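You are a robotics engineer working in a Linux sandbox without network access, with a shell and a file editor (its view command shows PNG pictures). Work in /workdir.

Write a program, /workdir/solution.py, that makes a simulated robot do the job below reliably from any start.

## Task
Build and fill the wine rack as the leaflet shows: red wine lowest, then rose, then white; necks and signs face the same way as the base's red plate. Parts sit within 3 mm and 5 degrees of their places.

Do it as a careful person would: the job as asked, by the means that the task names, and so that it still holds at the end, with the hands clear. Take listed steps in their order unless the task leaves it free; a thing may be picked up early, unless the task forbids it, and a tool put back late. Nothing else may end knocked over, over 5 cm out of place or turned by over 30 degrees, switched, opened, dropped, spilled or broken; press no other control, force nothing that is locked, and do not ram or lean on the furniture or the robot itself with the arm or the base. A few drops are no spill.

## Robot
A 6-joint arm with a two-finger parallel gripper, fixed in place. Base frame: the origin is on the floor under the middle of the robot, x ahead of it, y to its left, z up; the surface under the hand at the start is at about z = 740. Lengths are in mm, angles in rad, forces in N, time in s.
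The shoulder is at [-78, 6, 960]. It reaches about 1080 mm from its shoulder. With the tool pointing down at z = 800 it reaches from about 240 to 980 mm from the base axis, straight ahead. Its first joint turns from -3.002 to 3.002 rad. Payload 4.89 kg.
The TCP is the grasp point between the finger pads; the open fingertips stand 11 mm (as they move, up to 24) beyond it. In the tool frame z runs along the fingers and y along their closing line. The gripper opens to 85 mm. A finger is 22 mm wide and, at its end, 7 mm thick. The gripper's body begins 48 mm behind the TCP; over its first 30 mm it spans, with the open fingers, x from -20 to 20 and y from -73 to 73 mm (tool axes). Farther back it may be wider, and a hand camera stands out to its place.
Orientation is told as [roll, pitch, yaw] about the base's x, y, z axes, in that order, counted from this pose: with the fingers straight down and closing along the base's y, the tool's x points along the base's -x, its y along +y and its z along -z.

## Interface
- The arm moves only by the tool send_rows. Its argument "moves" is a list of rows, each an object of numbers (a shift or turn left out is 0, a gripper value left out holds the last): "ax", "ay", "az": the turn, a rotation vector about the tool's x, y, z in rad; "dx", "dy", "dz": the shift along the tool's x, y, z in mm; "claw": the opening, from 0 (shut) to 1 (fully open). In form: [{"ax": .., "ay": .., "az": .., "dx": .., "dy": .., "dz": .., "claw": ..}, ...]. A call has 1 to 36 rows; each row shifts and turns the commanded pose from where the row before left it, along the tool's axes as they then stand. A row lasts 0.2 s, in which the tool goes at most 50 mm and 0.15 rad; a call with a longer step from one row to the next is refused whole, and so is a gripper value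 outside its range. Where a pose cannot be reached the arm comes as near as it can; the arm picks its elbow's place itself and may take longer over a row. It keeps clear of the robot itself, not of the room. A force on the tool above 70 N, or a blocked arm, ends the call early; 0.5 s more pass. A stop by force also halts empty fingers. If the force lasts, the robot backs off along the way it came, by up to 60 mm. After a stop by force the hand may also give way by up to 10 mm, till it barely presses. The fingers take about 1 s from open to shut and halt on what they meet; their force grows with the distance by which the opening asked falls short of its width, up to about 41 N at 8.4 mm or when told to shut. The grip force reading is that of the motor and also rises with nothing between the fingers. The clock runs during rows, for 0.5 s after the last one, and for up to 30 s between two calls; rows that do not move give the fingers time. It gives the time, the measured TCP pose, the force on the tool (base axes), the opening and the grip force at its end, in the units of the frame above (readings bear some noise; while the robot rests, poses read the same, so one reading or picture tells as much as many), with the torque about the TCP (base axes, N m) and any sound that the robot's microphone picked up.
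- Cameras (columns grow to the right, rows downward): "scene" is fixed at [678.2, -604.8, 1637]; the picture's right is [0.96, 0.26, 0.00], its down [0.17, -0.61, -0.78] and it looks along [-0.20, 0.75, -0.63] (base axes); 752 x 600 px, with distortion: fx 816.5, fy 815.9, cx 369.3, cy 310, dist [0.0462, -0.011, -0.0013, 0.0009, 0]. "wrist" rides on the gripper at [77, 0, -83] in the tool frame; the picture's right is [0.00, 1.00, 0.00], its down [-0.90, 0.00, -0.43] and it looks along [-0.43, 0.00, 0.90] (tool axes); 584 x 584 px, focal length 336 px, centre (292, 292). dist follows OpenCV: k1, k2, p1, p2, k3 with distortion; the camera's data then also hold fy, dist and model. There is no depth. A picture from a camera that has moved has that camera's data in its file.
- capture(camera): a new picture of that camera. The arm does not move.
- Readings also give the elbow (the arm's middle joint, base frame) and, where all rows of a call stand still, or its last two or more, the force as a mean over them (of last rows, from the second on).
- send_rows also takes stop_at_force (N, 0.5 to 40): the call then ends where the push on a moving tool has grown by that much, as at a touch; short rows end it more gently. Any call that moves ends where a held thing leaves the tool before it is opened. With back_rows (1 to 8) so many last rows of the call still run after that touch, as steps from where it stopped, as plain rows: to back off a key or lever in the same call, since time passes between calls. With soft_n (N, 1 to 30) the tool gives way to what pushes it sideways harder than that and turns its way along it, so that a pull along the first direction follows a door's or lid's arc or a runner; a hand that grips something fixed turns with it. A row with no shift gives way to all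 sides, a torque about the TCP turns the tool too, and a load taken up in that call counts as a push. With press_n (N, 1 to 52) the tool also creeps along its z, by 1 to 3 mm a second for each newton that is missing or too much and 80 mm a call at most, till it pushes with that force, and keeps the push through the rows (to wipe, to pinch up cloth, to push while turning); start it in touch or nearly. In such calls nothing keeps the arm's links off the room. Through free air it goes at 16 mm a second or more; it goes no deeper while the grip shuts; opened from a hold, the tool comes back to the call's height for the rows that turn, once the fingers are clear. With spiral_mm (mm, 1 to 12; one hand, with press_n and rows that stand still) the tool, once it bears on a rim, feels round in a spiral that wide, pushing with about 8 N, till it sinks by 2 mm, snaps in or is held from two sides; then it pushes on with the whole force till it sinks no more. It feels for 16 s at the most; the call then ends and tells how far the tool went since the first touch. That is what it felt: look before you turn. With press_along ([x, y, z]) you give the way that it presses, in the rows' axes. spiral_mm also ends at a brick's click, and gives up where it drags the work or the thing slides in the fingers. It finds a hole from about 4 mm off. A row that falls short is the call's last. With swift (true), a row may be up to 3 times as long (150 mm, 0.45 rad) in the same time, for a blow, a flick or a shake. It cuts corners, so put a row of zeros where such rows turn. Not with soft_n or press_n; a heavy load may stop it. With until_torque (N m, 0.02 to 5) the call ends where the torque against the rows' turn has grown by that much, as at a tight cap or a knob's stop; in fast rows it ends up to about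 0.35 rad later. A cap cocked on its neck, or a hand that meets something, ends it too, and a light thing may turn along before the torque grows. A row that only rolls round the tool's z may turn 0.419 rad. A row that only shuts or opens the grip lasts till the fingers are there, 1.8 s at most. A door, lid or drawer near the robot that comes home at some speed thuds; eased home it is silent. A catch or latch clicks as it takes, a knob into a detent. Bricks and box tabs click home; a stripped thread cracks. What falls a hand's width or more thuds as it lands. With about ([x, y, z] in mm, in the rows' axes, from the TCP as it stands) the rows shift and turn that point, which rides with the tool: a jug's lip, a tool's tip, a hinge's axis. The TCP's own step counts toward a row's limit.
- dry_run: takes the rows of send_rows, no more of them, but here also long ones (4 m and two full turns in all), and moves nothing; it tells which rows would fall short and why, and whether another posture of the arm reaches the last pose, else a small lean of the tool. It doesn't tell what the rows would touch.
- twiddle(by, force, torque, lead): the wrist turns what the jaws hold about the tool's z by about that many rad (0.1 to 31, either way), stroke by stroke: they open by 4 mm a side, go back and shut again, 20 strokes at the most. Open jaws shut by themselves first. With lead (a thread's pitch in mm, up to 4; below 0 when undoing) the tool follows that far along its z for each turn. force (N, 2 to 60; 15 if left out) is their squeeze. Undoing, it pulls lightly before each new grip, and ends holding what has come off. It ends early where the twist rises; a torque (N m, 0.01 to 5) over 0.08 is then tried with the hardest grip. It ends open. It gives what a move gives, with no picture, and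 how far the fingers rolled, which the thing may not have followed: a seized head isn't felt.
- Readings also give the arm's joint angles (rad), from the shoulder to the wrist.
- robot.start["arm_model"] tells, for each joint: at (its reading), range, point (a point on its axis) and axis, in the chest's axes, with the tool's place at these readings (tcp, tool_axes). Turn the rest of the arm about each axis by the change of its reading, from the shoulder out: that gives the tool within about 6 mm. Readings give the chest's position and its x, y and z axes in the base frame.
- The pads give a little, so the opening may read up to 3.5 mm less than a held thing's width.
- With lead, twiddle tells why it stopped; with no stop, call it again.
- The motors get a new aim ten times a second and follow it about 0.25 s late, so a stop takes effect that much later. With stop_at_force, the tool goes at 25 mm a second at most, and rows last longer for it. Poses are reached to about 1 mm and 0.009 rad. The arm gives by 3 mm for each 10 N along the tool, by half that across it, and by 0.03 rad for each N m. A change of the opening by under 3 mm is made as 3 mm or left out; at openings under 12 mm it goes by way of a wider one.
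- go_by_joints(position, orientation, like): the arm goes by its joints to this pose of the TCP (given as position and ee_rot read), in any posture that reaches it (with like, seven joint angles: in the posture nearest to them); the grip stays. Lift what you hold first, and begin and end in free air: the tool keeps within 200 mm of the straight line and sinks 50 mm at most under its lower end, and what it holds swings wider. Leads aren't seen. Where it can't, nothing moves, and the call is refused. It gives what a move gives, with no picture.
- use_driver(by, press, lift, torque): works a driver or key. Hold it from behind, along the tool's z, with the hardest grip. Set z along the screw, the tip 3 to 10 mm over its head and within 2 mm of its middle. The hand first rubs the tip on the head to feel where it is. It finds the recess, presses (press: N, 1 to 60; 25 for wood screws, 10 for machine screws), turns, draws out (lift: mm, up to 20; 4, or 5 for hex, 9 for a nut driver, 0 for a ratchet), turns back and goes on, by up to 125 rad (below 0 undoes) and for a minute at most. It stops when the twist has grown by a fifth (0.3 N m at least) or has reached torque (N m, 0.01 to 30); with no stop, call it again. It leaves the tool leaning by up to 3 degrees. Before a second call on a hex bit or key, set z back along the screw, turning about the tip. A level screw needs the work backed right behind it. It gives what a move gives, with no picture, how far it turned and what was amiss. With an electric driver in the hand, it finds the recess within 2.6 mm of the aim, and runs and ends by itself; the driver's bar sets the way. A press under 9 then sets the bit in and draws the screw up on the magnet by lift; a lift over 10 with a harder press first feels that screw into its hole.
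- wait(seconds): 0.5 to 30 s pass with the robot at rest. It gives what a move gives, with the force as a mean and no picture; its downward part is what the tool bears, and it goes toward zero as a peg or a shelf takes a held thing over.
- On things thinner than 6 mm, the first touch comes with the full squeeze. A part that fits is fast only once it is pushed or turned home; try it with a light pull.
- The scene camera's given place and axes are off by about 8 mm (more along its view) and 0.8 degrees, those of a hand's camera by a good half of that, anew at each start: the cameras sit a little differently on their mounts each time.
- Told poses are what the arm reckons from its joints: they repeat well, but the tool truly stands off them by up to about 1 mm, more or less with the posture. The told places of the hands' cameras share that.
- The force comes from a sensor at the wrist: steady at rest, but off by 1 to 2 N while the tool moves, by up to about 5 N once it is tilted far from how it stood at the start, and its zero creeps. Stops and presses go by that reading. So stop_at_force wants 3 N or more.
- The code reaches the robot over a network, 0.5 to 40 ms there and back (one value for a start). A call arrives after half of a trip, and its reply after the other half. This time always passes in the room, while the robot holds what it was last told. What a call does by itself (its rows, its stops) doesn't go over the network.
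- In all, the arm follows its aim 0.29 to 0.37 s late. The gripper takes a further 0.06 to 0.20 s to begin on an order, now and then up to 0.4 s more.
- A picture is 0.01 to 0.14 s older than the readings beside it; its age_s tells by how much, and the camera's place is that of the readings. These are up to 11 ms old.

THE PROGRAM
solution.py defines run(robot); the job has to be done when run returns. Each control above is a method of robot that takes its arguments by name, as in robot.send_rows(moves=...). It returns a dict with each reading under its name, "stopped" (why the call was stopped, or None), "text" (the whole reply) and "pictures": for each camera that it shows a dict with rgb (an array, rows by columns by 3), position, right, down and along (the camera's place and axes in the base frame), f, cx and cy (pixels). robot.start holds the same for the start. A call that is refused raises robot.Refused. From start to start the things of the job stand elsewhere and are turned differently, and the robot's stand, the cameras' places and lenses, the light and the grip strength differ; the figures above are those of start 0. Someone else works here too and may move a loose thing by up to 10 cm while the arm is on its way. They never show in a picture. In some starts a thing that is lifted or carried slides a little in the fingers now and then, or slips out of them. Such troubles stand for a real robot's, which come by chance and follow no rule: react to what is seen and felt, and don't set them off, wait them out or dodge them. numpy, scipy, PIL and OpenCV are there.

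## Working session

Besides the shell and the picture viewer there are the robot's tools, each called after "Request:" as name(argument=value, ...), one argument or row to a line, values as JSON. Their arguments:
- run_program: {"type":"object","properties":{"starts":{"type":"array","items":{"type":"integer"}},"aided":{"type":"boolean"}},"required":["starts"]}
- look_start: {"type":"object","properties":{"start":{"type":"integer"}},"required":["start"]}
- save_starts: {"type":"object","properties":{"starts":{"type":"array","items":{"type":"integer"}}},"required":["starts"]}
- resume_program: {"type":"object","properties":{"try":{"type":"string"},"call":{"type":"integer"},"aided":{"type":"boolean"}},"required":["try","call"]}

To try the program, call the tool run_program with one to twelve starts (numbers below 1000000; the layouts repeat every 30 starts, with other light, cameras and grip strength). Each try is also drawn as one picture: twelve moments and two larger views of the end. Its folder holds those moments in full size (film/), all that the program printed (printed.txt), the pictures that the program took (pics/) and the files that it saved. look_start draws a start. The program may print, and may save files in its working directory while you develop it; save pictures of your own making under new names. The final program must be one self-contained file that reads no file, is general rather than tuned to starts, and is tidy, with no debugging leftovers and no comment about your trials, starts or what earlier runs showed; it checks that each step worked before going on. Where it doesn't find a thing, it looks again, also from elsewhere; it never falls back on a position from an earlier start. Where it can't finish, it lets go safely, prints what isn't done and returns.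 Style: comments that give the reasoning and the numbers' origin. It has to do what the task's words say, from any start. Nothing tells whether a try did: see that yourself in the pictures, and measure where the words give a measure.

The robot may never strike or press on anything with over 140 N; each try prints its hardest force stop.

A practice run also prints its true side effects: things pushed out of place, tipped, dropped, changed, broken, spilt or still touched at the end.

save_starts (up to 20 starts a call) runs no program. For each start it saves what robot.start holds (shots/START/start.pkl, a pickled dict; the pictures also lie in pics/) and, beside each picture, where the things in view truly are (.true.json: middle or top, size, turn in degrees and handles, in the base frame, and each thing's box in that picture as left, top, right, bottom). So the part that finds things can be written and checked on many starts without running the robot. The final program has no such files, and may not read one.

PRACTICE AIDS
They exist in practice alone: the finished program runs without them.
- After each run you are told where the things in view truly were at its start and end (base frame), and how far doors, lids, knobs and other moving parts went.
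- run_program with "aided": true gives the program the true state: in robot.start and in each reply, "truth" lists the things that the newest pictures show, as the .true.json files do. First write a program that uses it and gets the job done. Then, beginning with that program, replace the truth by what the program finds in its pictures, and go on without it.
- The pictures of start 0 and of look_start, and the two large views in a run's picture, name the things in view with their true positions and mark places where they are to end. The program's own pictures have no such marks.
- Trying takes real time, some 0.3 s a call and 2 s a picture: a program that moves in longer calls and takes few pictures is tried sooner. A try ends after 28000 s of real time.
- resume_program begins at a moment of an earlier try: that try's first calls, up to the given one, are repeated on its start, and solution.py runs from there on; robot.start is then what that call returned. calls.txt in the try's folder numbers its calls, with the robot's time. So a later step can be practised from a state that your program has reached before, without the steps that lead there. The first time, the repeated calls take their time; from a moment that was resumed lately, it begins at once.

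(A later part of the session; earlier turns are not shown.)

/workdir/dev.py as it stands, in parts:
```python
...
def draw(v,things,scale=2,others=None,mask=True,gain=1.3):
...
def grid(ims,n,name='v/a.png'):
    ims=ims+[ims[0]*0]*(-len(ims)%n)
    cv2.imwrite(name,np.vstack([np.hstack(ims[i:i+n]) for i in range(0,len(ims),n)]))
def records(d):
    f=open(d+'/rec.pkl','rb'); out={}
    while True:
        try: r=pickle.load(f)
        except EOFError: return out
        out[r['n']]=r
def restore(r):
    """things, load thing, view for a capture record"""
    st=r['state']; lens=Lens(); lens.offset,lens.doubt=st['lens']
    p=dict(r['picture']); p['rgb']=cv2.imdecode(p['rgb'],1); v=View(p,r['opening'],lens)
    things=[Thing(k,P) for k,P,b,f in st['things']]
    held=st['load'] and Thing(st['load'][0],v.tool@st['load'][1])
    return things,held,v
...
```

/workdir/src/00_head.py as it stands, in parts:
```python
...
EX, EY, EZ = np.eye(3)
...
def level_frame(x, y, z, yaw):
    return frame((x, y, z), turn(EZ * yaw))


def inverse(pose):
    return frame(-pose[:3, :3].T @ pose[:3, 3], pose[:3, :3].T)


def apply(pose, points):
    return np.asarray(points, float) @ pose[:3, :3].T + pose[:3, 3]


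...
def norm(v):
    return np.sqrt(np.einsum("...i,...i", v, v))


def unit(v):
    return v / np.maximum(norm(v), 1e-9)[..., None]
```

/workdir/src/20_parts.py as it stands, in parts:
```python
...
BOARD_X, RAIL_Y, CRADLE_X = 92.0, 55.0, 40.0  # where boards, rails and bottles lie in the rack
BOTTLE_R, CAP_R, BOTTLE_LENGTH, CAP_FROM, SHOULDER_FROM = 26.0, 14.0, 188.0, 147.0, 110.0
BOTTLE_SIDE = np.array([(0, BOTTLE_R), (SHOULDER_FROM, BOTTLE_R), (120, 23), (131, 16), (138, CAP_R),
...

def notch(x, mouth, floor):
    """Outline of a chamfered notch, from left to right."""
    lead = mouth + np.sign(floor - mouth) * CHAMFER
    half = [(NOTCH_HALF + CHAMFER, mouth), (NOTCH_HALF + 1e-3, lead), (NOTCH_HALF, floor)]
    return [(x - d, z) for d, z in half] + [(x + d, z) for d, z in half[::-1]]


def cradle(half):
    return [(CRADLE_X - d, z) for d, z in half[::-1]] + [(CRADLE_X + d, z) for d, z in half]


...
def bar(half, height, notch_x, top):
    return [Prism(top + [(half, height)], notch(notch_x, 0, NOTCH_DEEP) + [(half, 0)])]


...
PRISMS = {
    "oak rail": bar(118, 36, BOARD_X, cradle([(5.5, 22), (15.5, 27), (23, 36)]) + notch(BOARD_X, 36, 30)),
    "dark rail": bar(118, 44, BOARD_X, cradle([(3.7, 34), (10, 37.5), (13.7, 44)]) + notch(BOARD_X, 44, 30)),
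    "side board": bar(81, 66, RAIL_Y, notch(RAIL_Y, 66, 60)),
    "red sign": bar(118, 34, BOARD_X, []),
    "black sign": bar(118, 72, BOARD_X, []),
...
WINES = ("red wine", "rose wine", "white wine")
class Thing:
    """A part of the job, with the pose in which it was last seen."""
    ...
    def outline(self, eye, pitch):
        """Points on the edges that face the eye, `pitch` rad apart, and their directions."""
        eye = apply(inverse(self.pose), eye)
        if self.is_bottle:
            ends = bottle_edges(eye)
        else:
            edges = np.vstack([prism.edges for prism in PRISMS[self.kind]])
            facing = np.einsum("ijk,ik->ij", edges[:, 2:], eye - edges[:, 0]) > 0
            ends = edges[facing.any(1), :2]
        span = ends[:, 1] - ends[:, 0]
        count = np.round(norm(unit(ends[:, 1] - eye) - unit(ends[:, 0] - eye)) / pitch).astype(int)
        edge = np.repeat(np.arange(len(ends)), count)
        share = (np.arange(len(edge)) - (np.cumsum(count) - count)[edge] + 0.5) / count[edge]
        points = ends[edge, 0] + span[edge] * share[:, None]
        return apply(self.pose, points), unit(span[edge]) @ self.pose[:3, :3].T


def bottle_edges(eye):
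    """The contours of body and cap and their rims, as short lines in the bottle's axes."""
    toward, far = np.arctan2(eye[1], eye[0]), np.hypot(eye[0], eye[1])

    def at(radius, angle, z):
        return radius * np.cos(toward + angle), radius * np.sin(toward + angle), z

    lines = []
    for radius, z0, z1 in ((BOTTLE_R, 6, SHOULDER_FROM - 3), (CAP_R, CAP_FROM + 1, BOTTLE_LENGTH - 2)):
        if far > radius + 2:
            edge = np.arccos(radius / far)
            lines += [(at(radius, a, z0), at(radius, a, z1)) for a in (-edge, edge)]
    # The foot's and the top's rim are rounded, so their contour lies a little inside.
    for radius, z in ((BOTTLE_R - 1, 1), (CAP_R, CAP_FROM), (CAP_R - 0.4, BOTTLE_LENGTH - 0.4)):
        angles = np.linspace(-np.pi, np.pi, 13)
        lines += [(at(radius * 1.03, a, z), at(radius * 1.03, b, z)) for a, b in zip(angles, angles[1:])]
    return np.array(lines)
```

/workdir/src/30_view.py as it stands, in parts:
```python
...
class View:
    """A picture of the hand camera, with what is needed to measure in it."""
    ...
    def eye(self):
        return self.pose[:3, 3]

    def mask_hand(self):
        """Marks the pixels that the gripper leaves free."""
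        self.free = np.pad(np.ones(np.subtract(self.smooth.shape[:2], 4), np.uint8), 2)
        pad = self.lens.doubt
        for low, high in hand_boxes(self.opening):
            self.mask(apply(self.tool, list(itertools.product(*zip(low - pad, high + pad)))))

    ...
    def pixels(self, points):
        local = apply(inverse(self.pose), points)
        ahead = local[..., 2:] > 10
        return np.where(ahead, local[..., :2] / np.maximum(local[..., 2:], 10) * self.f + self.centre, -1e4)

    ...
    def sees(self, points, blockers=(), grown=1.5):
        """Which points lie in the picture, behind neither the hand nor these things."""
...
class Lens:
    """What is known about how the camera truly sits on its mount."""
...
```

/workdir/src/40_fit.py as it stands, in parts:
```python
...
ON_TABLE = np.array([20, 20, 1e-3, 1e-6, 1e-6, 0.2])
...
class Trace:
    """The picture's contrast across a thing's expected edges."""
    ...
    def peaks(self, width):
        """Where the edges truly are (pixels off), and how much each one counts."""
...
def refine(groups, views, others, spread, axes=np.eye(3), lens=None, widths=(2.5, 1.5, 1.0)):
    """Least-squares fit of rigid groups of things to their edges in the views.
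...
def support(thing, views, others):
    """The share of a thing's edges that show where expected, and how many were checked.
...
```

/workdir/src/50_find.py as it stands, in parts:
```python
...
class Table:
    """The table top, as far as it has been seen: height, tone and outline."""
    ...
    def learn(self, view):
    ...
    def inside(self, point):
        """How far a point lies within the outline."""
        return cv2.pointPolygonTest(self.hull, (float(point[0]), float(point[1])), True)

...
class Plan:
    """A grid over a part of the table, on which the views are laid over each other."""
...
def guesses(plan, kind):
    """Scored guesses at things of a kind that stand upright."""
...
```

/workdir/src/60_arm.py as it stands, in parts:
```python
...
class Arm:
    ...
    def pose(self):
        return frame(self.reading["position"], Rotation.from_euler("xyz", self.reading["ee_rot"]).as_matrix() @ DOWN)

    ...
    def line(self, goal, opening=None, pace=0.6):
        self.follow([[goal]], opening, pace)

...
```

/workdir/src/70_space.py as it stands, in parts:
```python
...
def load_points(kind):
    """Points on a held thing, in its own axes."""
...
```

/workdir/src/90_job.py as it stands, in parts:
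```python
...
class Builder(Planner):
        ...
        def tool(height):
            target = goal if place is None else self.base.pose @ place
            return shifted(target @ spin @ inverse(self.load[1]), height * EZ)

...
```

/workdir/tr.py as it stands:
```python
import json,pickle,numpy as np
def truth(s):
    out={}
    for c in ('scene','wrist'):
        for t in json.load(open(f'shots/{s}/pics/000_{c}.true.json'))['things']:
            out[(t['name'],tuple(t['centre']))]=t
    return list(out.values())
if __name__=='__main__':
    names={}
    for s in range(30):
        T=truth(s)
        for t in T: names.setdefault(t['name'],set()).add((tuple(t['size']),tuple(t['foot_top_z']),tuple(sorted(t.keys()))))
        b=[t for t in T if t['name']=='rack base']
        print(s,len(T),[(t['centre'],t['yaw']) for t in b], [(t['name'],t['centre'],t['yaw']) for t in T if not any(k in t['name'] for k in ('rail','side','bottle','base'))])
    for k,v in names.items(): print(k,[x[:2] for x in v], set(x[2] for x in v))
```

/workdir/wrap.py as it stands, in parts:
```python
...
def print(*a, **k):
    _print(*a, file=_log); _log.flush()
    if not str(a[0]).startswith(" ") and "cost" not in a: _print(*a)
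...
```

View /workdir/v/a.png

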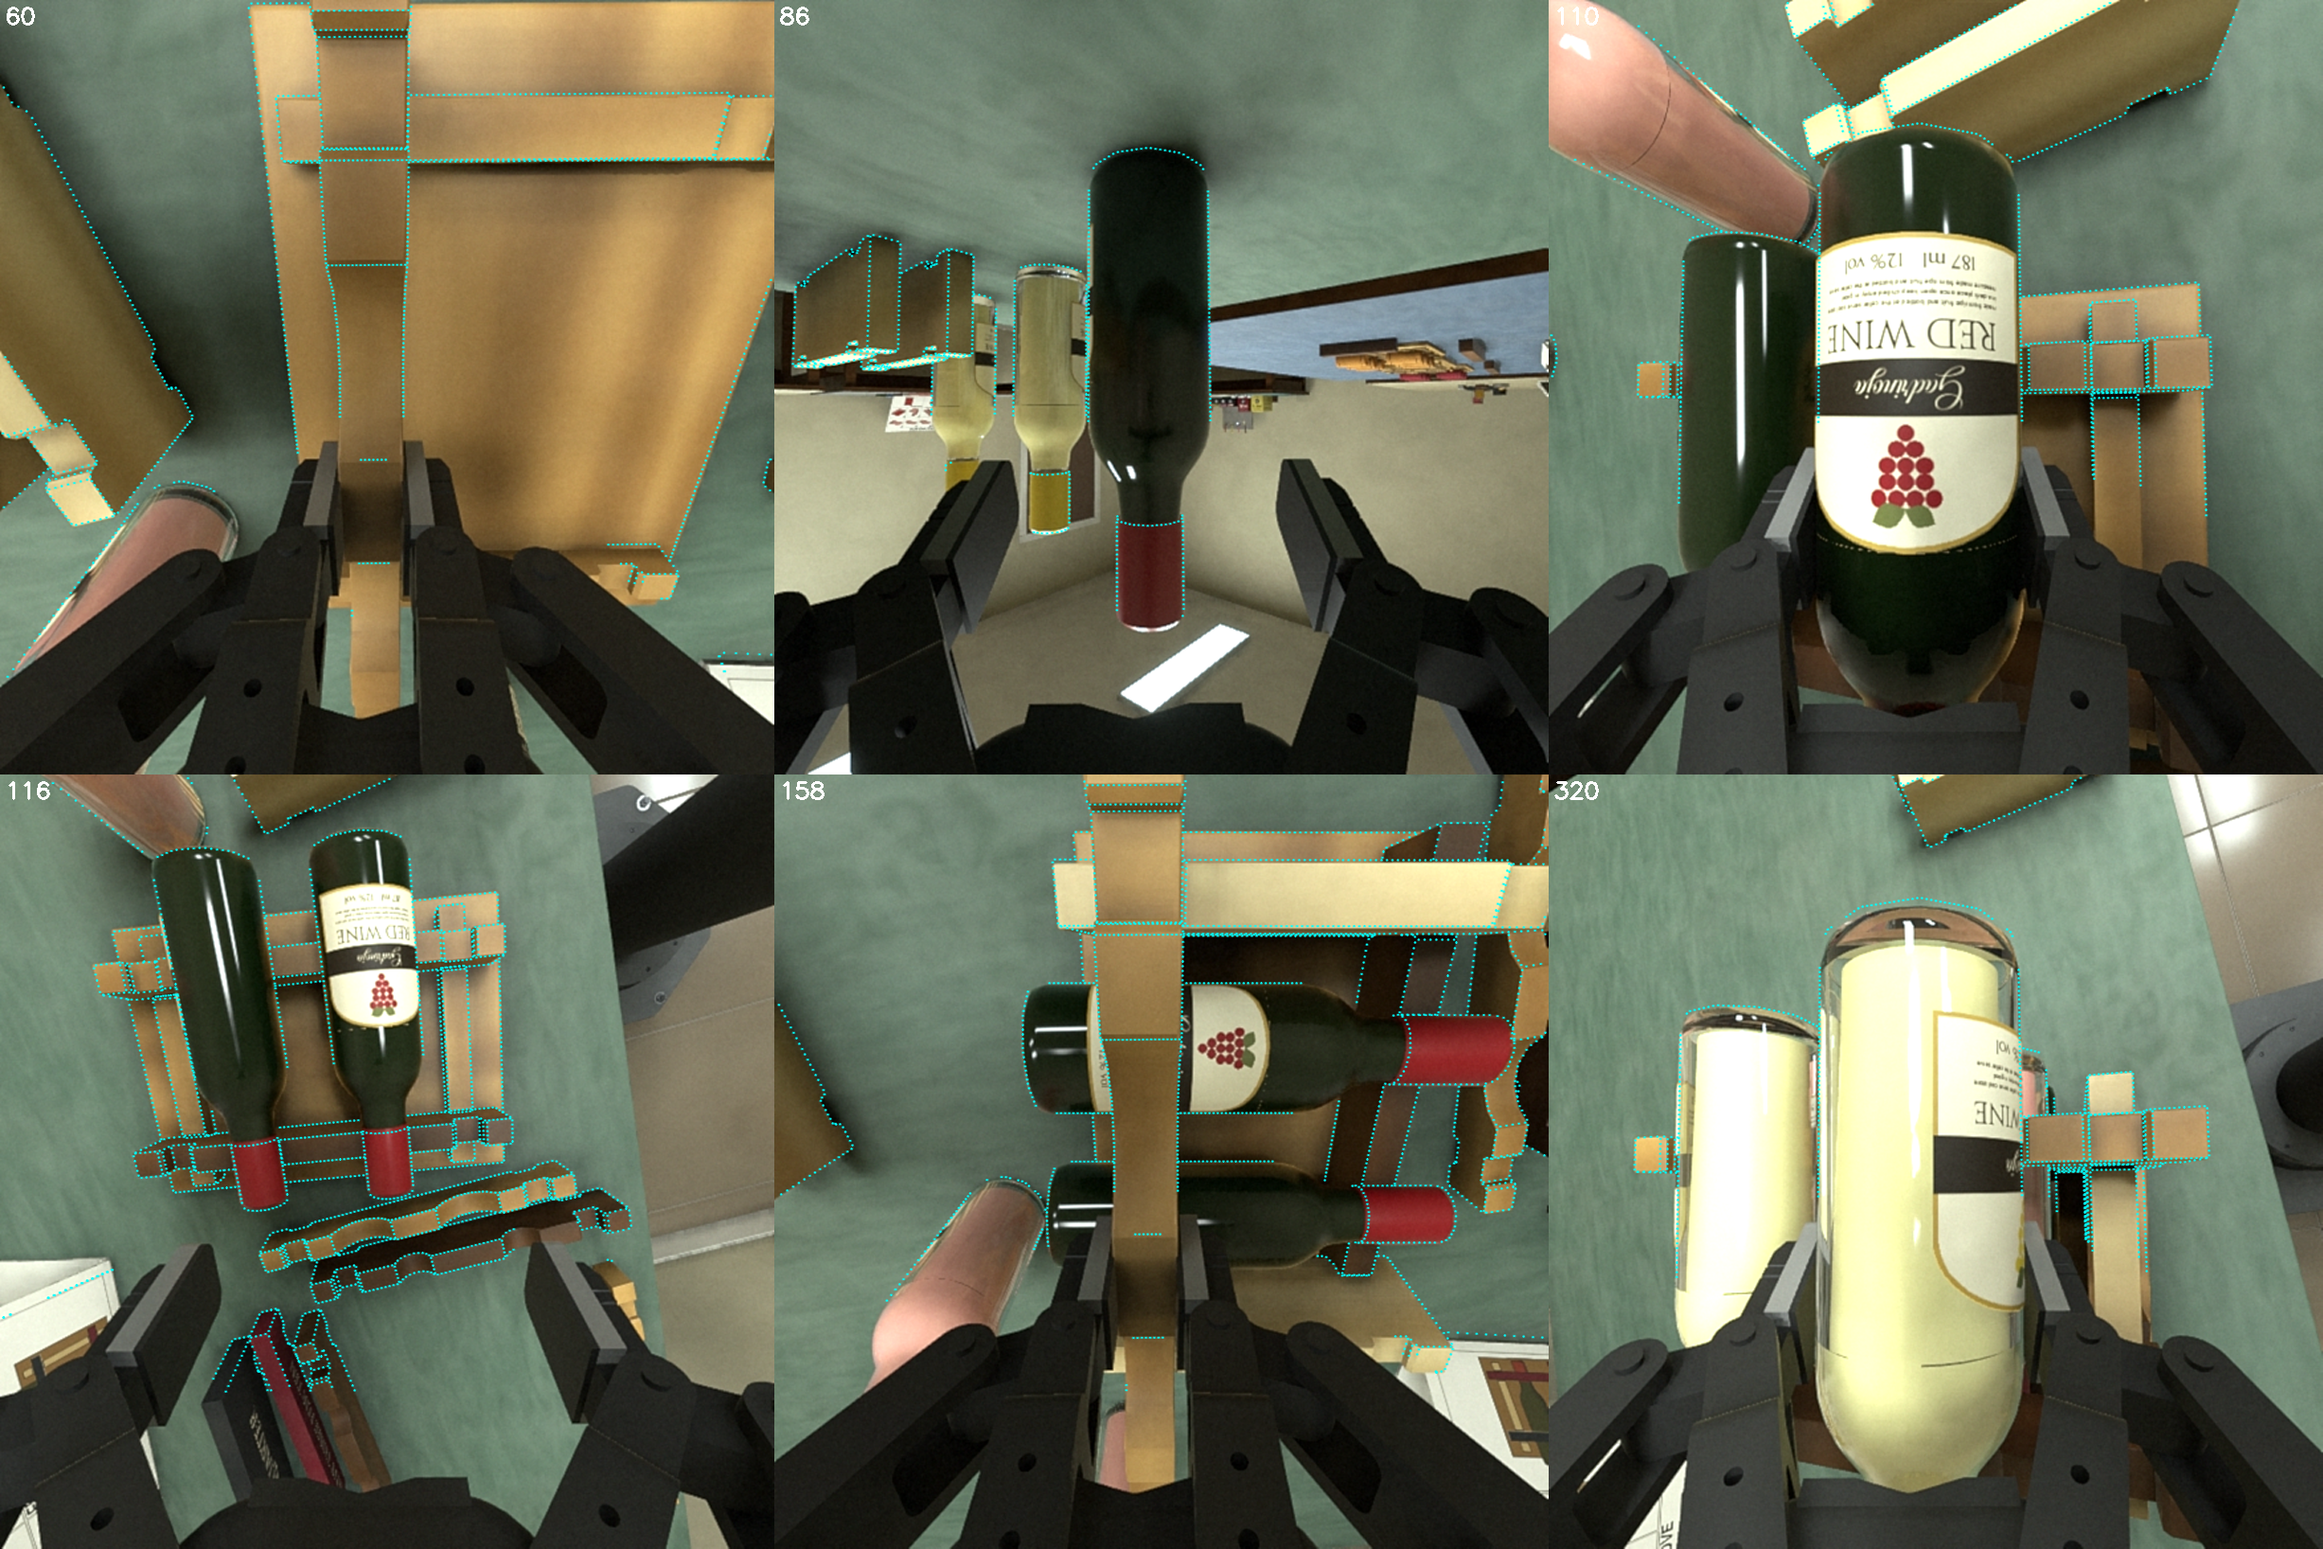

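```bash
cd /workdir && cat > c2.py <<'EOF'
from dev import *
import dev
# rectified side views of standing bottles: distance-from-axis vs z via tangent rays
def rect(v,t):
    e=apply(inverse(t.pose),v.eye); a=np.arctan2(e[1],e[0]); u=np.array([-np.sin(a),np.cos(a),0])
    r,z=np.meshgrid(np.arange(-34,34,.2),np.arange(196,-16,-.2))
    P=apply(t.pose,r[...,None]*u+z[...,None]*EZ)
    im=cv2.remap(v.rgb[:,:,::-1].copy(),v.pixels(P).astype('f4'),None,cv2.INTER_CUBIC)
    im=np.clip(255*(im/255.)**.7,0,255).astype('u1')
    for zz in range(0,190,10): cv2.line(im,(0,int((196-zz)*5)),(12,int((196-zz)*5)),(0,255,255),1)
    return im,e
ims=[]
for d in ('runs/011_start31','runs/011_start34'):
    R=records(d); caps=[n for n in R if R[n]['name']=='capture']
    for a,b in zip(caps,caps[1:]):
        L=R[b]['state']['load']
        if L and L[0] in WINES and not R[a]['state']['load']:
            things,_,v=restore(R[a]); t=min([t for t in things if t.kind==L[0]],key=lambda t:norm(t.middle-v.tool[:3,3]))
            im,e=rect(v,t); print(d,a,t.kind,e); ims.append(im)
grid(ims[:4]+ims[-3:],7)
EOF
python c2.py
```

```text
runs/011_start31 86 red wine [-14.811 191.379 100.845]
runs/011_start31 103 red wine [-124.705  145.769  100.846]
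runs/011_start31 184 rose wine [ 154.063 -115.234  101.018]
runs/011_start31 200 rose wine [ 125.509 -144.839  102.368]
runs/011_start31 296 white wine [ -63.758 -180.883  100.318]
runs/011_start31 313 white wine [ 98.844 164.109  99.929]
runs/011_start34 76 red wine [-147.5   -102.363  171.1  ]
runs/011_start34 95 red wine [-130.874 -141.299  104.293]
```

View /workdir/v/a.png

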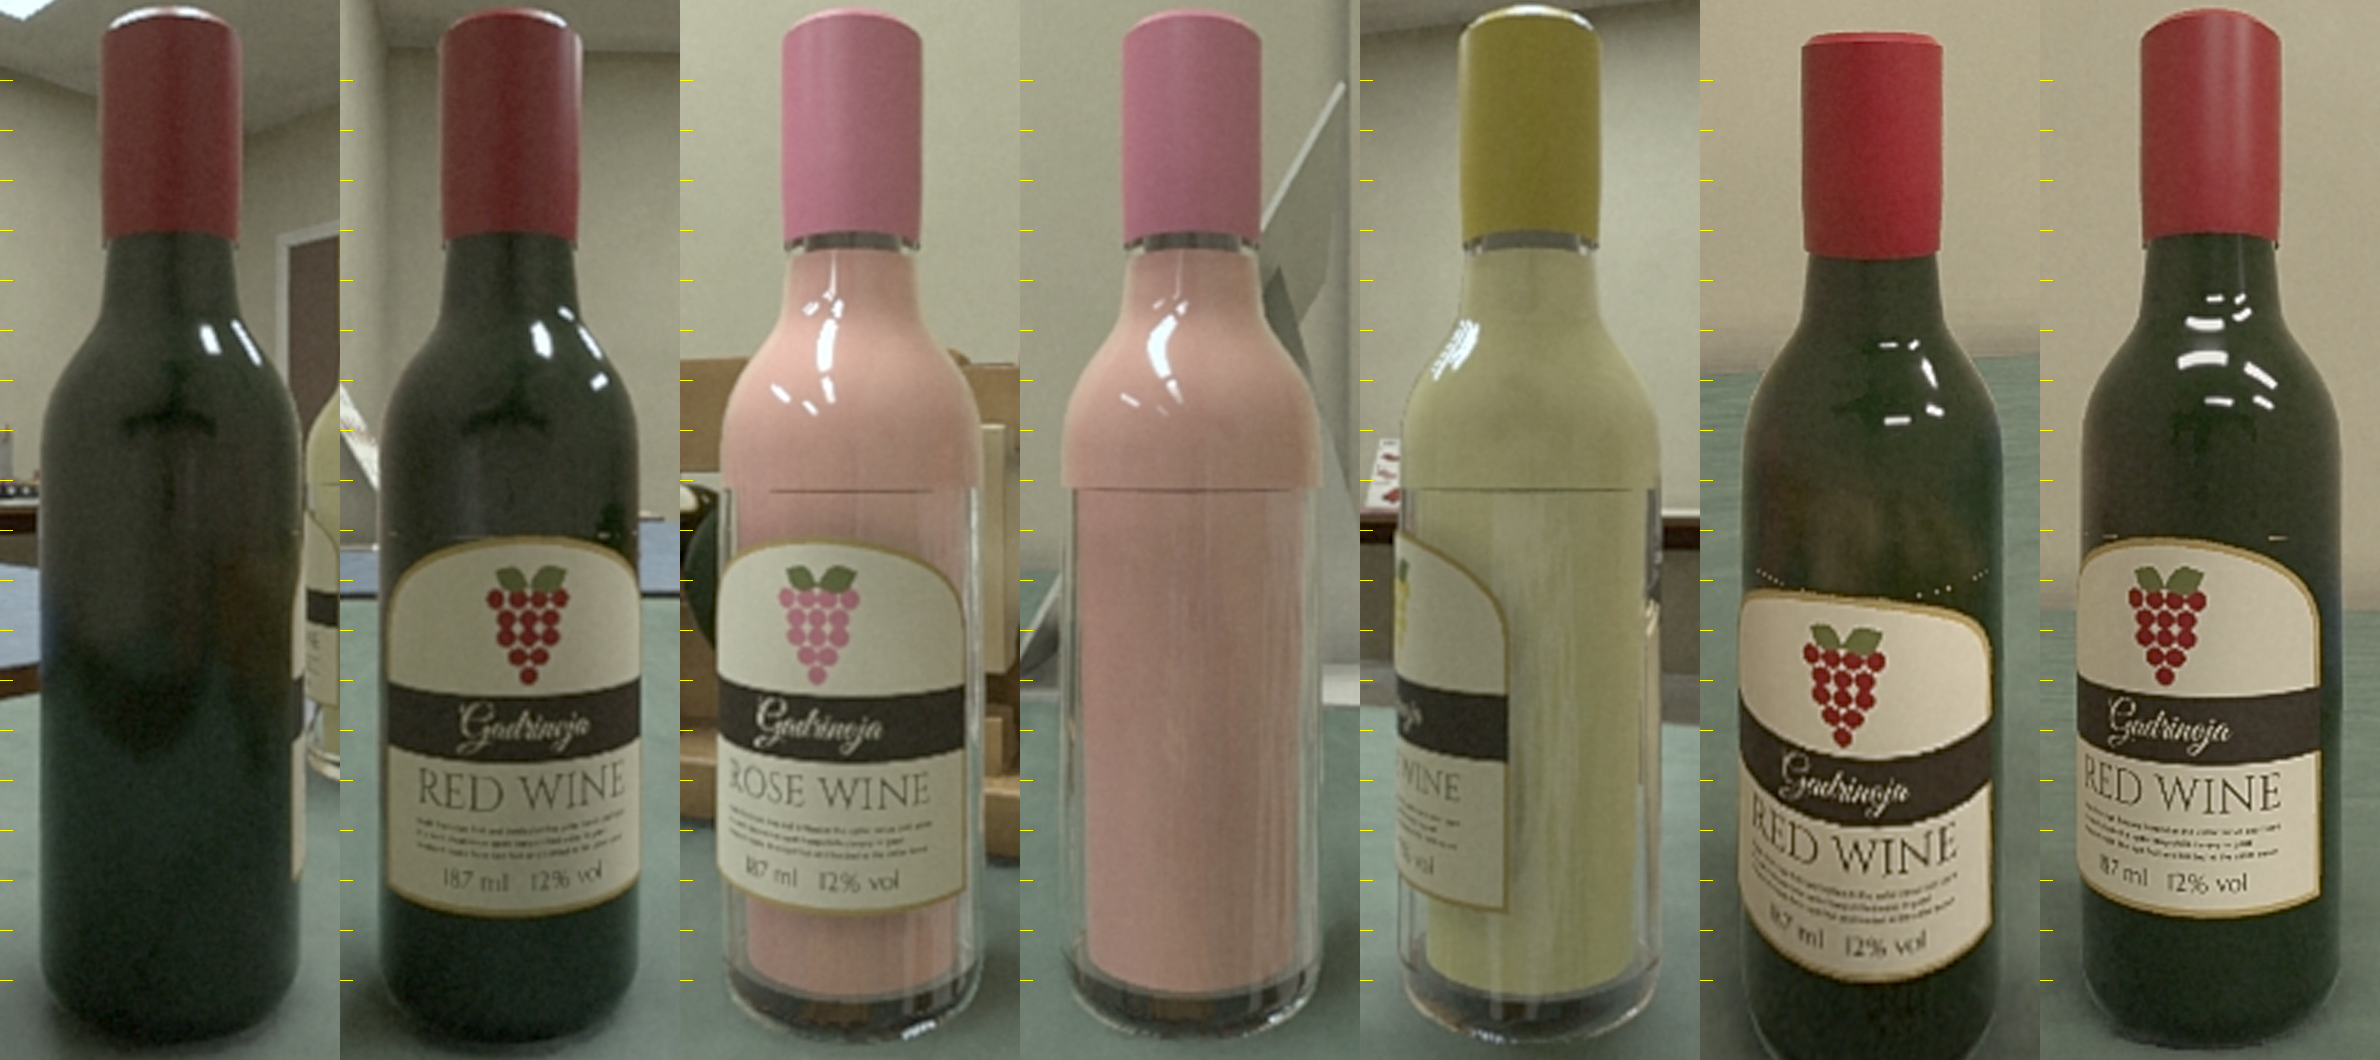

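```bash
cd /workdir && python - <<'EOF'
p='/workdir/src/20_parts.py'; s=open(p).read()
a=s.index('BOTTLE_R, CAP_R,'); b=s.index('\n\ndef notch(')
s=s[:a]+'''BOTTLE_R, CAP_R, BOTTLE_LENGTH, CAP_FROM = 26.0, 14.0, 188.0, 147.0
BOTTLE_SIDE = np.array([(0, 22), (1.2, 24.8), (4.5, BOTTLE_R), (107, BOTTLE_R), (114, 25.2), (120, 23), (131, 15.2),
                        (137, 13.4), (CAP_FROM - 0.1, 12.8), (CAP_FROM, 13.7), (153, CAP_R), (186.5, CAP_R),
                        (BOTTLE_LENGTH, 12.8)])  # height and radius
'''+s[b:]
a=s.index('def bottle_edges(eye):')
s=s[:a]+'''def bottle_edges(eye):
    """The bottle's contour and the cap's lower rim, as short lines in the bottle's axes.

    Each cone of the profile turns away from the eye at some angle round the
    axis; the contour runs along it there, and along the rims from cone to cone.
    """
    toward, far = np.arctan2(eye[1], eye[0]), max(np.hypot(eye[0], eye[1]), 1e-3)
    z, radius = BOTTLE_SIDE.T
    cosine = (radius[:-1] + np.diff(radius) / np.diff(z) * (eye[2] - z[:-1])) / far
    angle = np.arccos(np.clip(np.r_[eye[2] - z[0], cosine * 1e-6, z[-1] - eye[2]] * 1e6, -1, 1))
    lines = [((k, angle[k + 1]), (k + 1, angle[k + 1])) for k in np.flatnonzero(np.abs(cosine) < 1)]
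    for k in range(len(z)):
        if z[k] == CAP_FROM or not 125 < z[k] < 150:  # the neck is hollow, so its rims make no contour
            first, last = (0, np.pi) if z[k] == CAP_FROM else angle[k:k + 2]
            arc = np.linspace(first, last, int(abs(last - first) / 0.3) + 2)
            lines += [((k, a), (k, b)) for a, b in zip(arc, arc[1:])]
    lines = np.array(lines)
    index, angle = np.tile(lines[..., 0].astype(int), (2, 1)), toward + np.vstack([lines[..., 1], -lines[..., 1]])
    return np.dstack([radius[index] * np.cos(angle), radius[index] * np.sin(angle), z[index]])


'''
# sample by cumulative length so that short lines still get points
s=s.replace('''        count = np.round(norm(unit(ends[:, 1] - eye) - unit(ends[:, 0] - eye)) / pitch).astype(int)
''','''        length = np.cumsum(norm(unit(ends[:, 1] - eye) - unit(ends[:, 0] - eye)) / pitch)
        count = np.diff(np.round(length), prepend=0).astype(int)
''')
open(p,'w').write(s)
EOF
cat > c3.py <<'EOF'
from dev import *
# residuals of the bottle profile, by height, on standing bottles and bottles in the rack
from collections import defaultdict
acc=defaultdict(list)
for d in ('runs/011_start31','runs/011_start34','runs/011_start30'):
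    R=records(d); caps=[n for n in R if R[n]['name']=='capture' and R[n]['state']['things'] and not R[n]['state']['load']]
    for n in caps[-60:]:
        things,_,v=restore(R[n])
        for t in things:
            if t.is_bottle and norm(t.middle-v.eye)<300:
                refine([[t]],[v],things,np.array([.4,.4,.2,.002,.002,.002]),widths=(1.5,))
                tr=Trace(v,t,things,4)
                if len(tr.points)<20: continue
                off,w=tr.peaks(1.5); p=apply(inverse(t.pose),tr.points); rad=unit(p*[1,1,0])
                z,r=BOTTLE_SIDE.T; sl=(np.interp(p[:,2]+.3,z,r)-np.interp(p[:,2]-.3,z,r))/.6
                sl=np.where(p[:,2]<.01,6,np.where(p[:,2]>187.9,-3,sl)); sl=np.where(abs(p[:,2]-147)<.01,1e3,sl)
                nrm=unit(rad-sl[:,None]*EZ)@t.pose[:3,:3].T
                g=np.sum(tr.pull*nrm,1); ok=(w>.4)&(abs(g)>.6)
                bins=np.digitize(p[:,2],[.01,1.19,1.21,4.4,20,60,100,107,111,114,117,120,124,128,131,134,137,141,146.8,147.01,153,170,186.4,186.6,187.9])
                for b,zz,x in zip(bins[ok],p[ok,2],off[ok]/g[ok]): acc[b,t.kind].append((zz,x))
for b in sorted({k[0] for k in acc}):
    print(b,end=' ')
    for k in WINES:
        a=np.array(acc[b,k]); print(f'{a[:,0].mean():6.1f} n={len(a):4d} {np.median(a[:,1]):5.2f}±{np.std(a[:,1]):.2f}' if len(a) else ' '*24,end=' | ')
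    print()
EOF
python c3.py
```

```text
0   -0.0 n=  55  0.21±0.53 |   -0.0 n=  29  0.01±0.41 |    0.0 n=  28 -0.06±0.52 | 
1    0.6 n=   5  0.08±0.41 |    0.6 n=   3  0.08±0.47 |    0.6 n=   3  0.00±0.52 | 
2    1.2 n= 186 -0.16±0.81 |    1.2 n= 145 -0.15±0.64 |    1.2 n= 116 -0.08±0.68 | 
3    2.8 n=  28 -0.55±0.56 |    2.8 n=  19 -0.47±0.50 |    2.8 n=  19 -0.45±0.56 | 
4    9.7 n= 258 -0.61±0.75 |    8.1 n= 254 -0.14±0.54 |    9.3 n= 147 -0.05±0.56 | 
5   40.2 n= 432 -0.05±0.56 |   40.8 n= 332  0.16±0.62 |   39.2 n= 220  0.10±0.57 | 
6   80.1 n= 466 -0.04±0.57 |   79.1 n= 314  0.16±0.51 |   79.6 n= 200  0.13±0.57 | 
7  103.8 n=  82 -0.20±0.58 |  103.8 n=  61  0.08±0.52 |  103.6 n=  32  0.00±0.35 | 
8  108.7 n=  63 -0.35±0.48 |  108.1 n=  67  0.05±0.40 |  108.6 n=  32 -0.21±0.35 | 
9  112.6 n=  36 -0.50±0.63 |  112.8 n=  30 -0.08±0.50 |  112.6 n=  16 -0.24±0.24 | 
10  114.7 n=  65 -0.59±0.61 |  114.6 n=  66 -0.09±0.45 |  114.7 n=  28 -0.49±0.25 | 
11  118.4 n=  43 -0.61±0.59 |  118.3 n=  30 -0.39±0.52 |  118.3 n=  17 -0.69±0.66 | 
12  121.2 n=  54 -0.72±0.70 |  121.0 n=  46 -0.30±0.60 |  121.0 n=  23 -0.64±0.31 | 
13  125.6 n=  55 -0.91±0.62 |  125.7 n=  43 -0.43±0.78 |  125.6 n=  25 -0.69±0.56 | 
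14  129.4 n=  32 -0.67±0.61 |  129.6 n=  24 -0.39±0.64 |  129.5 n=  16 -0.70±0.25 | 
15  132.6 n=  34 -0.38±0.50 |  132.6 n=  25 -0.14±0.52 |  132.4 n=  15 -0.33±0.67 | 
16  135.3 n=  34 -0.00±0.53 |  135.3 n=  28  0.17±0.49 |  135.3 n=  17  0.04±0.52 | 
17  139.0 n=  45  0.16±0.50 |  139.0 n=  31  0.34±0.53 |  138.9 n=  20  0.20±0.48 | 
18  143.7 n=  67 -0.10±0.50 |  143.7 n=  45  0.37±0.49 |  143.7 n=  30  0.33±0.53 | 
19  147.0 n= 173  0.59±1.06 |  147.0 n= 122  0.48±1.01 |  147.0 n=  81  0.85±0.88 | 
20  150.1 n=  78 -0.04±0.51 |  150.1 n=  53 -0.16±0.27 |  150.1 n=  31 -0.05±0.24 | 
21  161.8 n= 206 -0.02±0.43 |  161.0 n= 153  0.02±0.38 |  161.6 n=  92  0.07±0.23 | 
22  178.5 n= 175  0.00±0.50 |  178.4 n= 112  0.25±0.33 |  178.6 n=  77  0.09±0.32 | 
23  186.5 n=  65  0.00±0.60 |  186.5 n=  81  0.10±0.28 |  186.5 n=  26  0.08±0.31 | 
24  187.3 n=  18 -1.05±0.51 |  187.3 n=  10 -0.03±0.74 |  187.2 n=   6 -0.67±0.31 | 
25  188.0 n= 106 -0.97±0.64 |  188.0 n=  64 -0.27±1.32 |  188.0 n=  36 -0.86±0.45 | 
```

```bash
cd /workdir && python - <<'EOF'
p='/workdir/src/20_parts.py'; s=open(p).read()
a=s.index('BOTTLE_R, CAP_R,'); b=s.index('\n\ndef notch(')
s=s[:a]+'''BOTTLE_R, CAP_R, BOTTLE_LENGTH, CAP_FROM = 26.0, 14.0, 188.0, 146.4
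BOTTLE_SIDE = np.array([(0, 22), (1.2, 24.6), (5, BOTTLE_R), (105, BOTTLE_R), (114, 24.8), (120, 22.3), (131, 14.6),
                        (137, 13.6), (CAP_FROM - 0.1, 13), (CAP_FROM, 13.7), (153, CAP_R), (186.5, CAP_R),
                        (187.5, 12.4)])  # height and radius
'''+s[b:]
open(p,'w').write(s)
EOF
cat > c4.py <<'EOF'
from dev import *
from collections import defaultdict
acc=defaultdict(list)
for d in ('runs/011_start31','runs/011_start34','runs/011_start30'):
    R=records(d); caps=[n for n in R if R[n]['name']=='capture' and R[n]['state']['things']]
    for n in caps[-70:]:
        things,held,v=restore(R[n]); things+=[held] if held else []
        for t in things:
            if not t.is_bottle and norm(t.middle-v.eye)<(300 if t.kind not in('base','leaflet') else 500):
                if support(t,[v],things)[1]<50: continue
                if t is held: refine([[t]],[v],[],np.array([3,.5,.5,.002,.003,.002]),v.tool[:3,:3],widths=(2.5,1.5,))
                elif t.kind!='leaflet': refine([[t]],[v],things,np.array([.6,.6,.2,.002,.002,.004]),widths=(1.5,))
                tr=Trace(v,t,things,4)
                if len(tr.points)<20: continue
                off,w=tr.peaks(1.5); p=apply(inverse(t.pose),tr.points); al=tr.along@t.pose[:3,:3]; pull=tr.pull@t.pose[:3,:3]
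                E=np.vstack([pr.edges for pr in PRISMS[t.kind]])
                a,b=E[:,0],E[:,1]; s=np.clip(np.einsum('ijk,jk->ij',p[:,None]-a,b-a)/np.maximum(norm(b-a)**2,1e-9),0,1)
                e=norm(p[:,None]-a-s[...,None]*(b-a)).argmin(1)
                for k,pu,o,ww,c in zip(e,pull,off,w,tr.clean):
                    if not c: continue
                    m=(a[k]+b[k])/2; sg=np.where(m<-1e-6,-1,1); dr=np.abs(unit(b[k]-a[k]))
                    acc[t.kind,tuple(np.round(np.abs(m),1)),'xyz'[dr.argmax()]].append((*(pu*sg),o,ww,tr.slope.max(1)[0]))
for k in sorted(acc):
    A=np.array(acc[k]); 
    if len(A)<40: continue
    g=A[A[:,4]>.3]
    x=np.zeros(3)
    for it in range(5):
        W=1/(1+((g[:,3]-g[:,:3]@x)/.6)**2); x=np.linalg.solve((g[:,:3]*W[:,None]).T@g[:,:3]+np.eye(3)*3,(g[:,:3]*W[:,None]).T@g[:,3])
    hit=np.mean((A[:,4]>.3)&(abs(A[:,3])<np.maximum(.9,.6*norm(A[:,:3]))))
    if hit<.75 or norm(x)>.3: print(k,len(A),'seen',round(len(g)/len(A),2),'hit',round(hit,2),x.round(2))
EOF
python c4.py | sed 's/np.float64//g'
```

```text
('base', (0.0, 90.0, 0.0), 'x') 770 seen 0.98 hit 0.41 [ 0.   -0.68 -0.01]
('base', (0.0, 90.0, 18.0), 'x') 2728 seen 1.0 hit 0.88 [ 0.   -0.03  0.37]
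('base', (84.0, 0.0, 18.0), 'y') 772 seen 0.93 hit 0.5 [ 0.11 -0.    1.86]
('base', (84.0, 73.3, 36.0), 'y') 193 seen 0.97 hit 0.85 [ 0.17  0.   -0.5 ]
('base', (84.0, 81.0, 27.0), 'z') 130 seen 0.92 hit 0.75 [ 0.35 -0.03  0.  ]
('base', (92.0, 63.6, 34.0), 'x') 44 seen 0.75 hit 0.7 [-0.   -0.1  -0.14]
('base', (92.0, 81.0, 18.0), 'x') 103 seen 0.99 hit 0.42 [ 0.   -0.37  1.04]
('base', (100.0, 0.0, 18.0), 'y') 159 seen 0.86 hit 0.42 [-0.53 -0.   -0.27]
('base', (100.0, 0.0, 36.0), 'y') 762 seen 0.9 hit 0.84 [-0.04 -0.   -0.34]
('base', (100.0, 73.3, 36.0), 'y') 220 seen 0.85 hit 0.76 [-0.06 -0.   -0.36]
('base', (100.0, 81.0, 27.0), 'z') 65 seen 0.98 hit 0.54 [ 0.16 -0.1  -0.  ]
('base', (125.0, 0.0, 0.0), 'y') 278 seen 1.0 hit 0.55 [-0.24 -0.    0.45]
('base', (125.0, 0.0, 18.0), 'y') 1571 seen 0.99 hit 0.91 [-0.03 -0.    0.57]
('base', (125.0, 90.0, 9.0), 'z') 65 seen 0.95 hit 0.54 [-0.13 -0.49 -0.  ]
('black sign', (0.0, 8.0, 0.0), 'x') 172 seen 1.0 hit 0.99 [ 0.   -0.22 -0.24]
('black sign', (118.0, 8.0, 36.0), 'z') 50 seen 1.0 hit 1.0 [ 0.   -0.37 -0.  ]
('dark rail', (0.0, 8.0, 0.0), 'x') 806 seen 0.97 hit 0.9 [ 0.   -0.04  0.37]
('dark rail', (26.3, 0.0, 44.0), 'y') 288 seen 0.78 hit 0.73 [-0.11 -0.    0.47]
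('dark rail', (51.8, 8.0, 40.8), 'z') 137 seen 0.97 hit 0.91 [ 0.31 -0.02 -0.17]
('dark rail', (53.7, 0.0, 44.0), 'y') 273 seen 0.97 hit 0.93 [ 0.04 -0.    0.32]
('dark rail', (81.4, 0.0, 44.0), 'y') 241 seen 0.94 hit 0.86 [0.09 0.   0.3 ]
('dark rail', (92.0, 8.0, 6.0), 'x') 68 seen 1.0 hit 0.97 [-0.   -0.04  0.31]
('dark rail', (100.6, 0.0, 30.0), 'y') 222 seen 0.99 hit 0.87 [-0.14  0.    0.57]
('leaflet', (0.0, 0.0, 0.0), 'x') 647 seen 0.91 hit 0.3 [ 0.   -1.74 -1.73]
('leaflet', (0.0, 150.0, 259.8), 'x') 212 seen 0.28 hit 0.22 [-0.   -0.35 -0.29]
('leaflet', (212.0, 75.0, 129.9), 'z') 492 seen 0.86 hit 0.44 [-0.36 -0.04  0.02]
('oak rail', (0.0, 8.0, 0.0), 'x') 1007 seen 0.97 hit 0.89 [ 0.   -0.02  0.54]
('oak rail', (17.0, 0.0, 36.0), 'y') 390 seen 0.7 hit 0.35 [-0.74  0.    0.77]
('oak rail', (20.8, 8.0, 31.5), 'z') 309 seen 0.96 hit 0.86 [-0.55  0.01 -0.46]
('oak rail', (59.2, 8.0, 31.5), 'z') 423 seen 0.97 hit 0.89 [ 0.56  0.03 -0.46]
('oak rail', (63.0, 0.0, 36.0), 'y') 402 seen 0.82 hit 0.3 [0.62 0.   0.63]
('oak rail', (81.4, 0.0, 36.0), 'y') 286 seen 0.49 hit 0.44 [ 0.1  -0.    0.26]
('oak rail', (83.4, 0.0, 30.0), 'y') 81 seen 0.95 hit 0.9 [ 0.24 -0.    0.29]
('oak rail', (100.6, 0.0, 30.0), 'y') 208 seen 0.9 hit 0.73 [-0.34 -0.    0.79]
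('oak rail', (100.6, 0.0, 34.0), 'y') 196 seen 0.94 hit 0.84 [-0.11  0.    0.3 ]
('oak rail', (102.6, 0.0, 36.0), 'y') 324 seen 0.87 hit 0.78 [-0.15 -0.    0.48]
('oak rail', (110.3, 8.0, 0.0), 'x') 164 seen 0.98 hit 0.89 [ 0.   -0.09  0.34]
('red sign', (0.0, 8.0, 0.0), 'x') 278 seen 0.92 hit 0.88 [ 0.   -0.02  0.63]
('red sign', (92.0, 8.0, 6.0), 'x') 50 seen 1.0 hit 1.0 [-0.   -0.17  0.25]
('red sign', (110.3, 8.0, 0.0), 'x') 42 seen 0.98 hit 0.98 [-0.   -0.18  0.32]
('side board', (0.0, 8.0, 0.0), 'x') 771 seen 0.98 hit 0.93 [-0.    0.04  0.5 ]
('side board', (44.4, 0.0, 66.0), 'y') 427 seen 0.75 hit 0.73 [ 0.13 -0.    0.28]
('side board', (46.4, 0.0, 60.0), 'y') 148 seen 0.93 hit 0.86 [0.28 0.   0.27]
('side board', (55.0, 8.0, 6.0), 'x') 181 seen 1.0 hit 0.98 [-0.    0.09  0.45]
('side board', (63.6, 0.0, 60.0), 'y') 215 seen 0.98 hit 0.96 [-0.07  0.    0.51]
('side board', (65.6, 0.0, 66.0), 'y') 551 seen 0.71 hit 0.69 [-0.09  0.    0.25]
```

```bash
cd /workdir && python - <<'EOF'
p='/workdir/src/20_parts.py'; s=open(p).read()
s=s.replace('''    "oak rail": bar(118, 36, BOARD_X, cradle([(5.5, 22), (15.5, 27), (23, 36)]) + notch(BOARD_X, 36, 30)),
    "dark rail": bar(118, 44, BOARD_X, cradle([(3.7, 34), (10, 37.5), (13.7, 44)]) + notch(BOARD_X, 44, 30)),''','''    "oak rail": bar(118, 36, BOARD_X, cradle(27.0, 22, 36) + notch(BOARD_X, 36, 30)),
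    "dark rail": bar(118, 44, BOARD_X, cradle(14.6, 34, 44) + notch(BOARD_X, 44, 30)),''')
s=s.replace('''def cradle(half):
    return [(CRADLE_X - d, z) for d, z in half[::-1]] + [(CRADLE_X + d, z) for d, z in half]
''','''def cradle(radius, floor, mouth):
    """Outline of a round cradle, from left to right."""
    angles = np.linspace(-1, 1, 7) * np.arccos(1 - (mouth - floor) / radius)
    return list(zip(CRADLE_X + radius * np.sin(angles), floor + radius * (1 - np.cos(angles))))
''')
open(p,'w').write(s)
EOF
cat >> dev.py <<'EOF'
def survey_of(d,first=True):
    """views of the first survey, table"""
    R=records(d); caps=[n for n in R if R[n]['name']=='capture']; lens=Lens(); vs=[]
    for n in caps:
        if R[n]['state']['things']: st=R[n]['state']; break
        p=dict(R[n]['picture']); p['rgb']=cv2.imdecode(p['rgb'],1); vs.append(View(p,R[n]['opening'],lens))
    lens.offset,lens.doubt=st['lens']; T=Table(740.)
    for v in vs: v.mask_hand(); T.learn(v)
    return T,vs,[Thing(k,P) for k,P,b,f in st['things']]
EOF
python - <<'EOF'
from dev import *
T,vs,things=survey_of('runs/011_start30'); print(len(vs),[(t.kind,t.pose[:2,3].round()) for t in things if t.is_bottle])
pl=Plan(T,vs,T.hull.min(0),T.hull.max(0))
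for sc,t in guesses(pl,'red wine'):
    o=[x for x in things if x.kind!='red wine' or norm(x.middle-t.middle)>30]
    p0=t.pose[:2,3].copy(); refine([[t]],vs,o,ON_TABLE,widths=(3,2,1.2,1)); print(round(sc,2),p0,t.pose[:2,3],support(t,vs,o),T.inside(t.pose[:3,3]))
b=Thing('red wine',level_frame(205,374,740,0)); vs.sort(key=lambda v:-v.sees(apply(b.pose,load_points('red wine'))).mean()+norm(v.eye-b.middle)/2000)
grid([draw(v,things,1) for v in vs[:6]],3)
EOF
```

```text
26 [('rose wine', array([540., 347.])), ('white wine', array([635., 454.])), ('red wine', array([496., 429.])), ('white wine', array([735., 211.])), ('rose wine', array([416., 357.]))]
0.72 [497.598 430.584] [497.005 429.603] (0.6281288584577394, 538) 328.29030229386115
0.24 [209.598 376.584] [205.17  375.028] (0.5859281569739114, 425) 82.66612907885833
```

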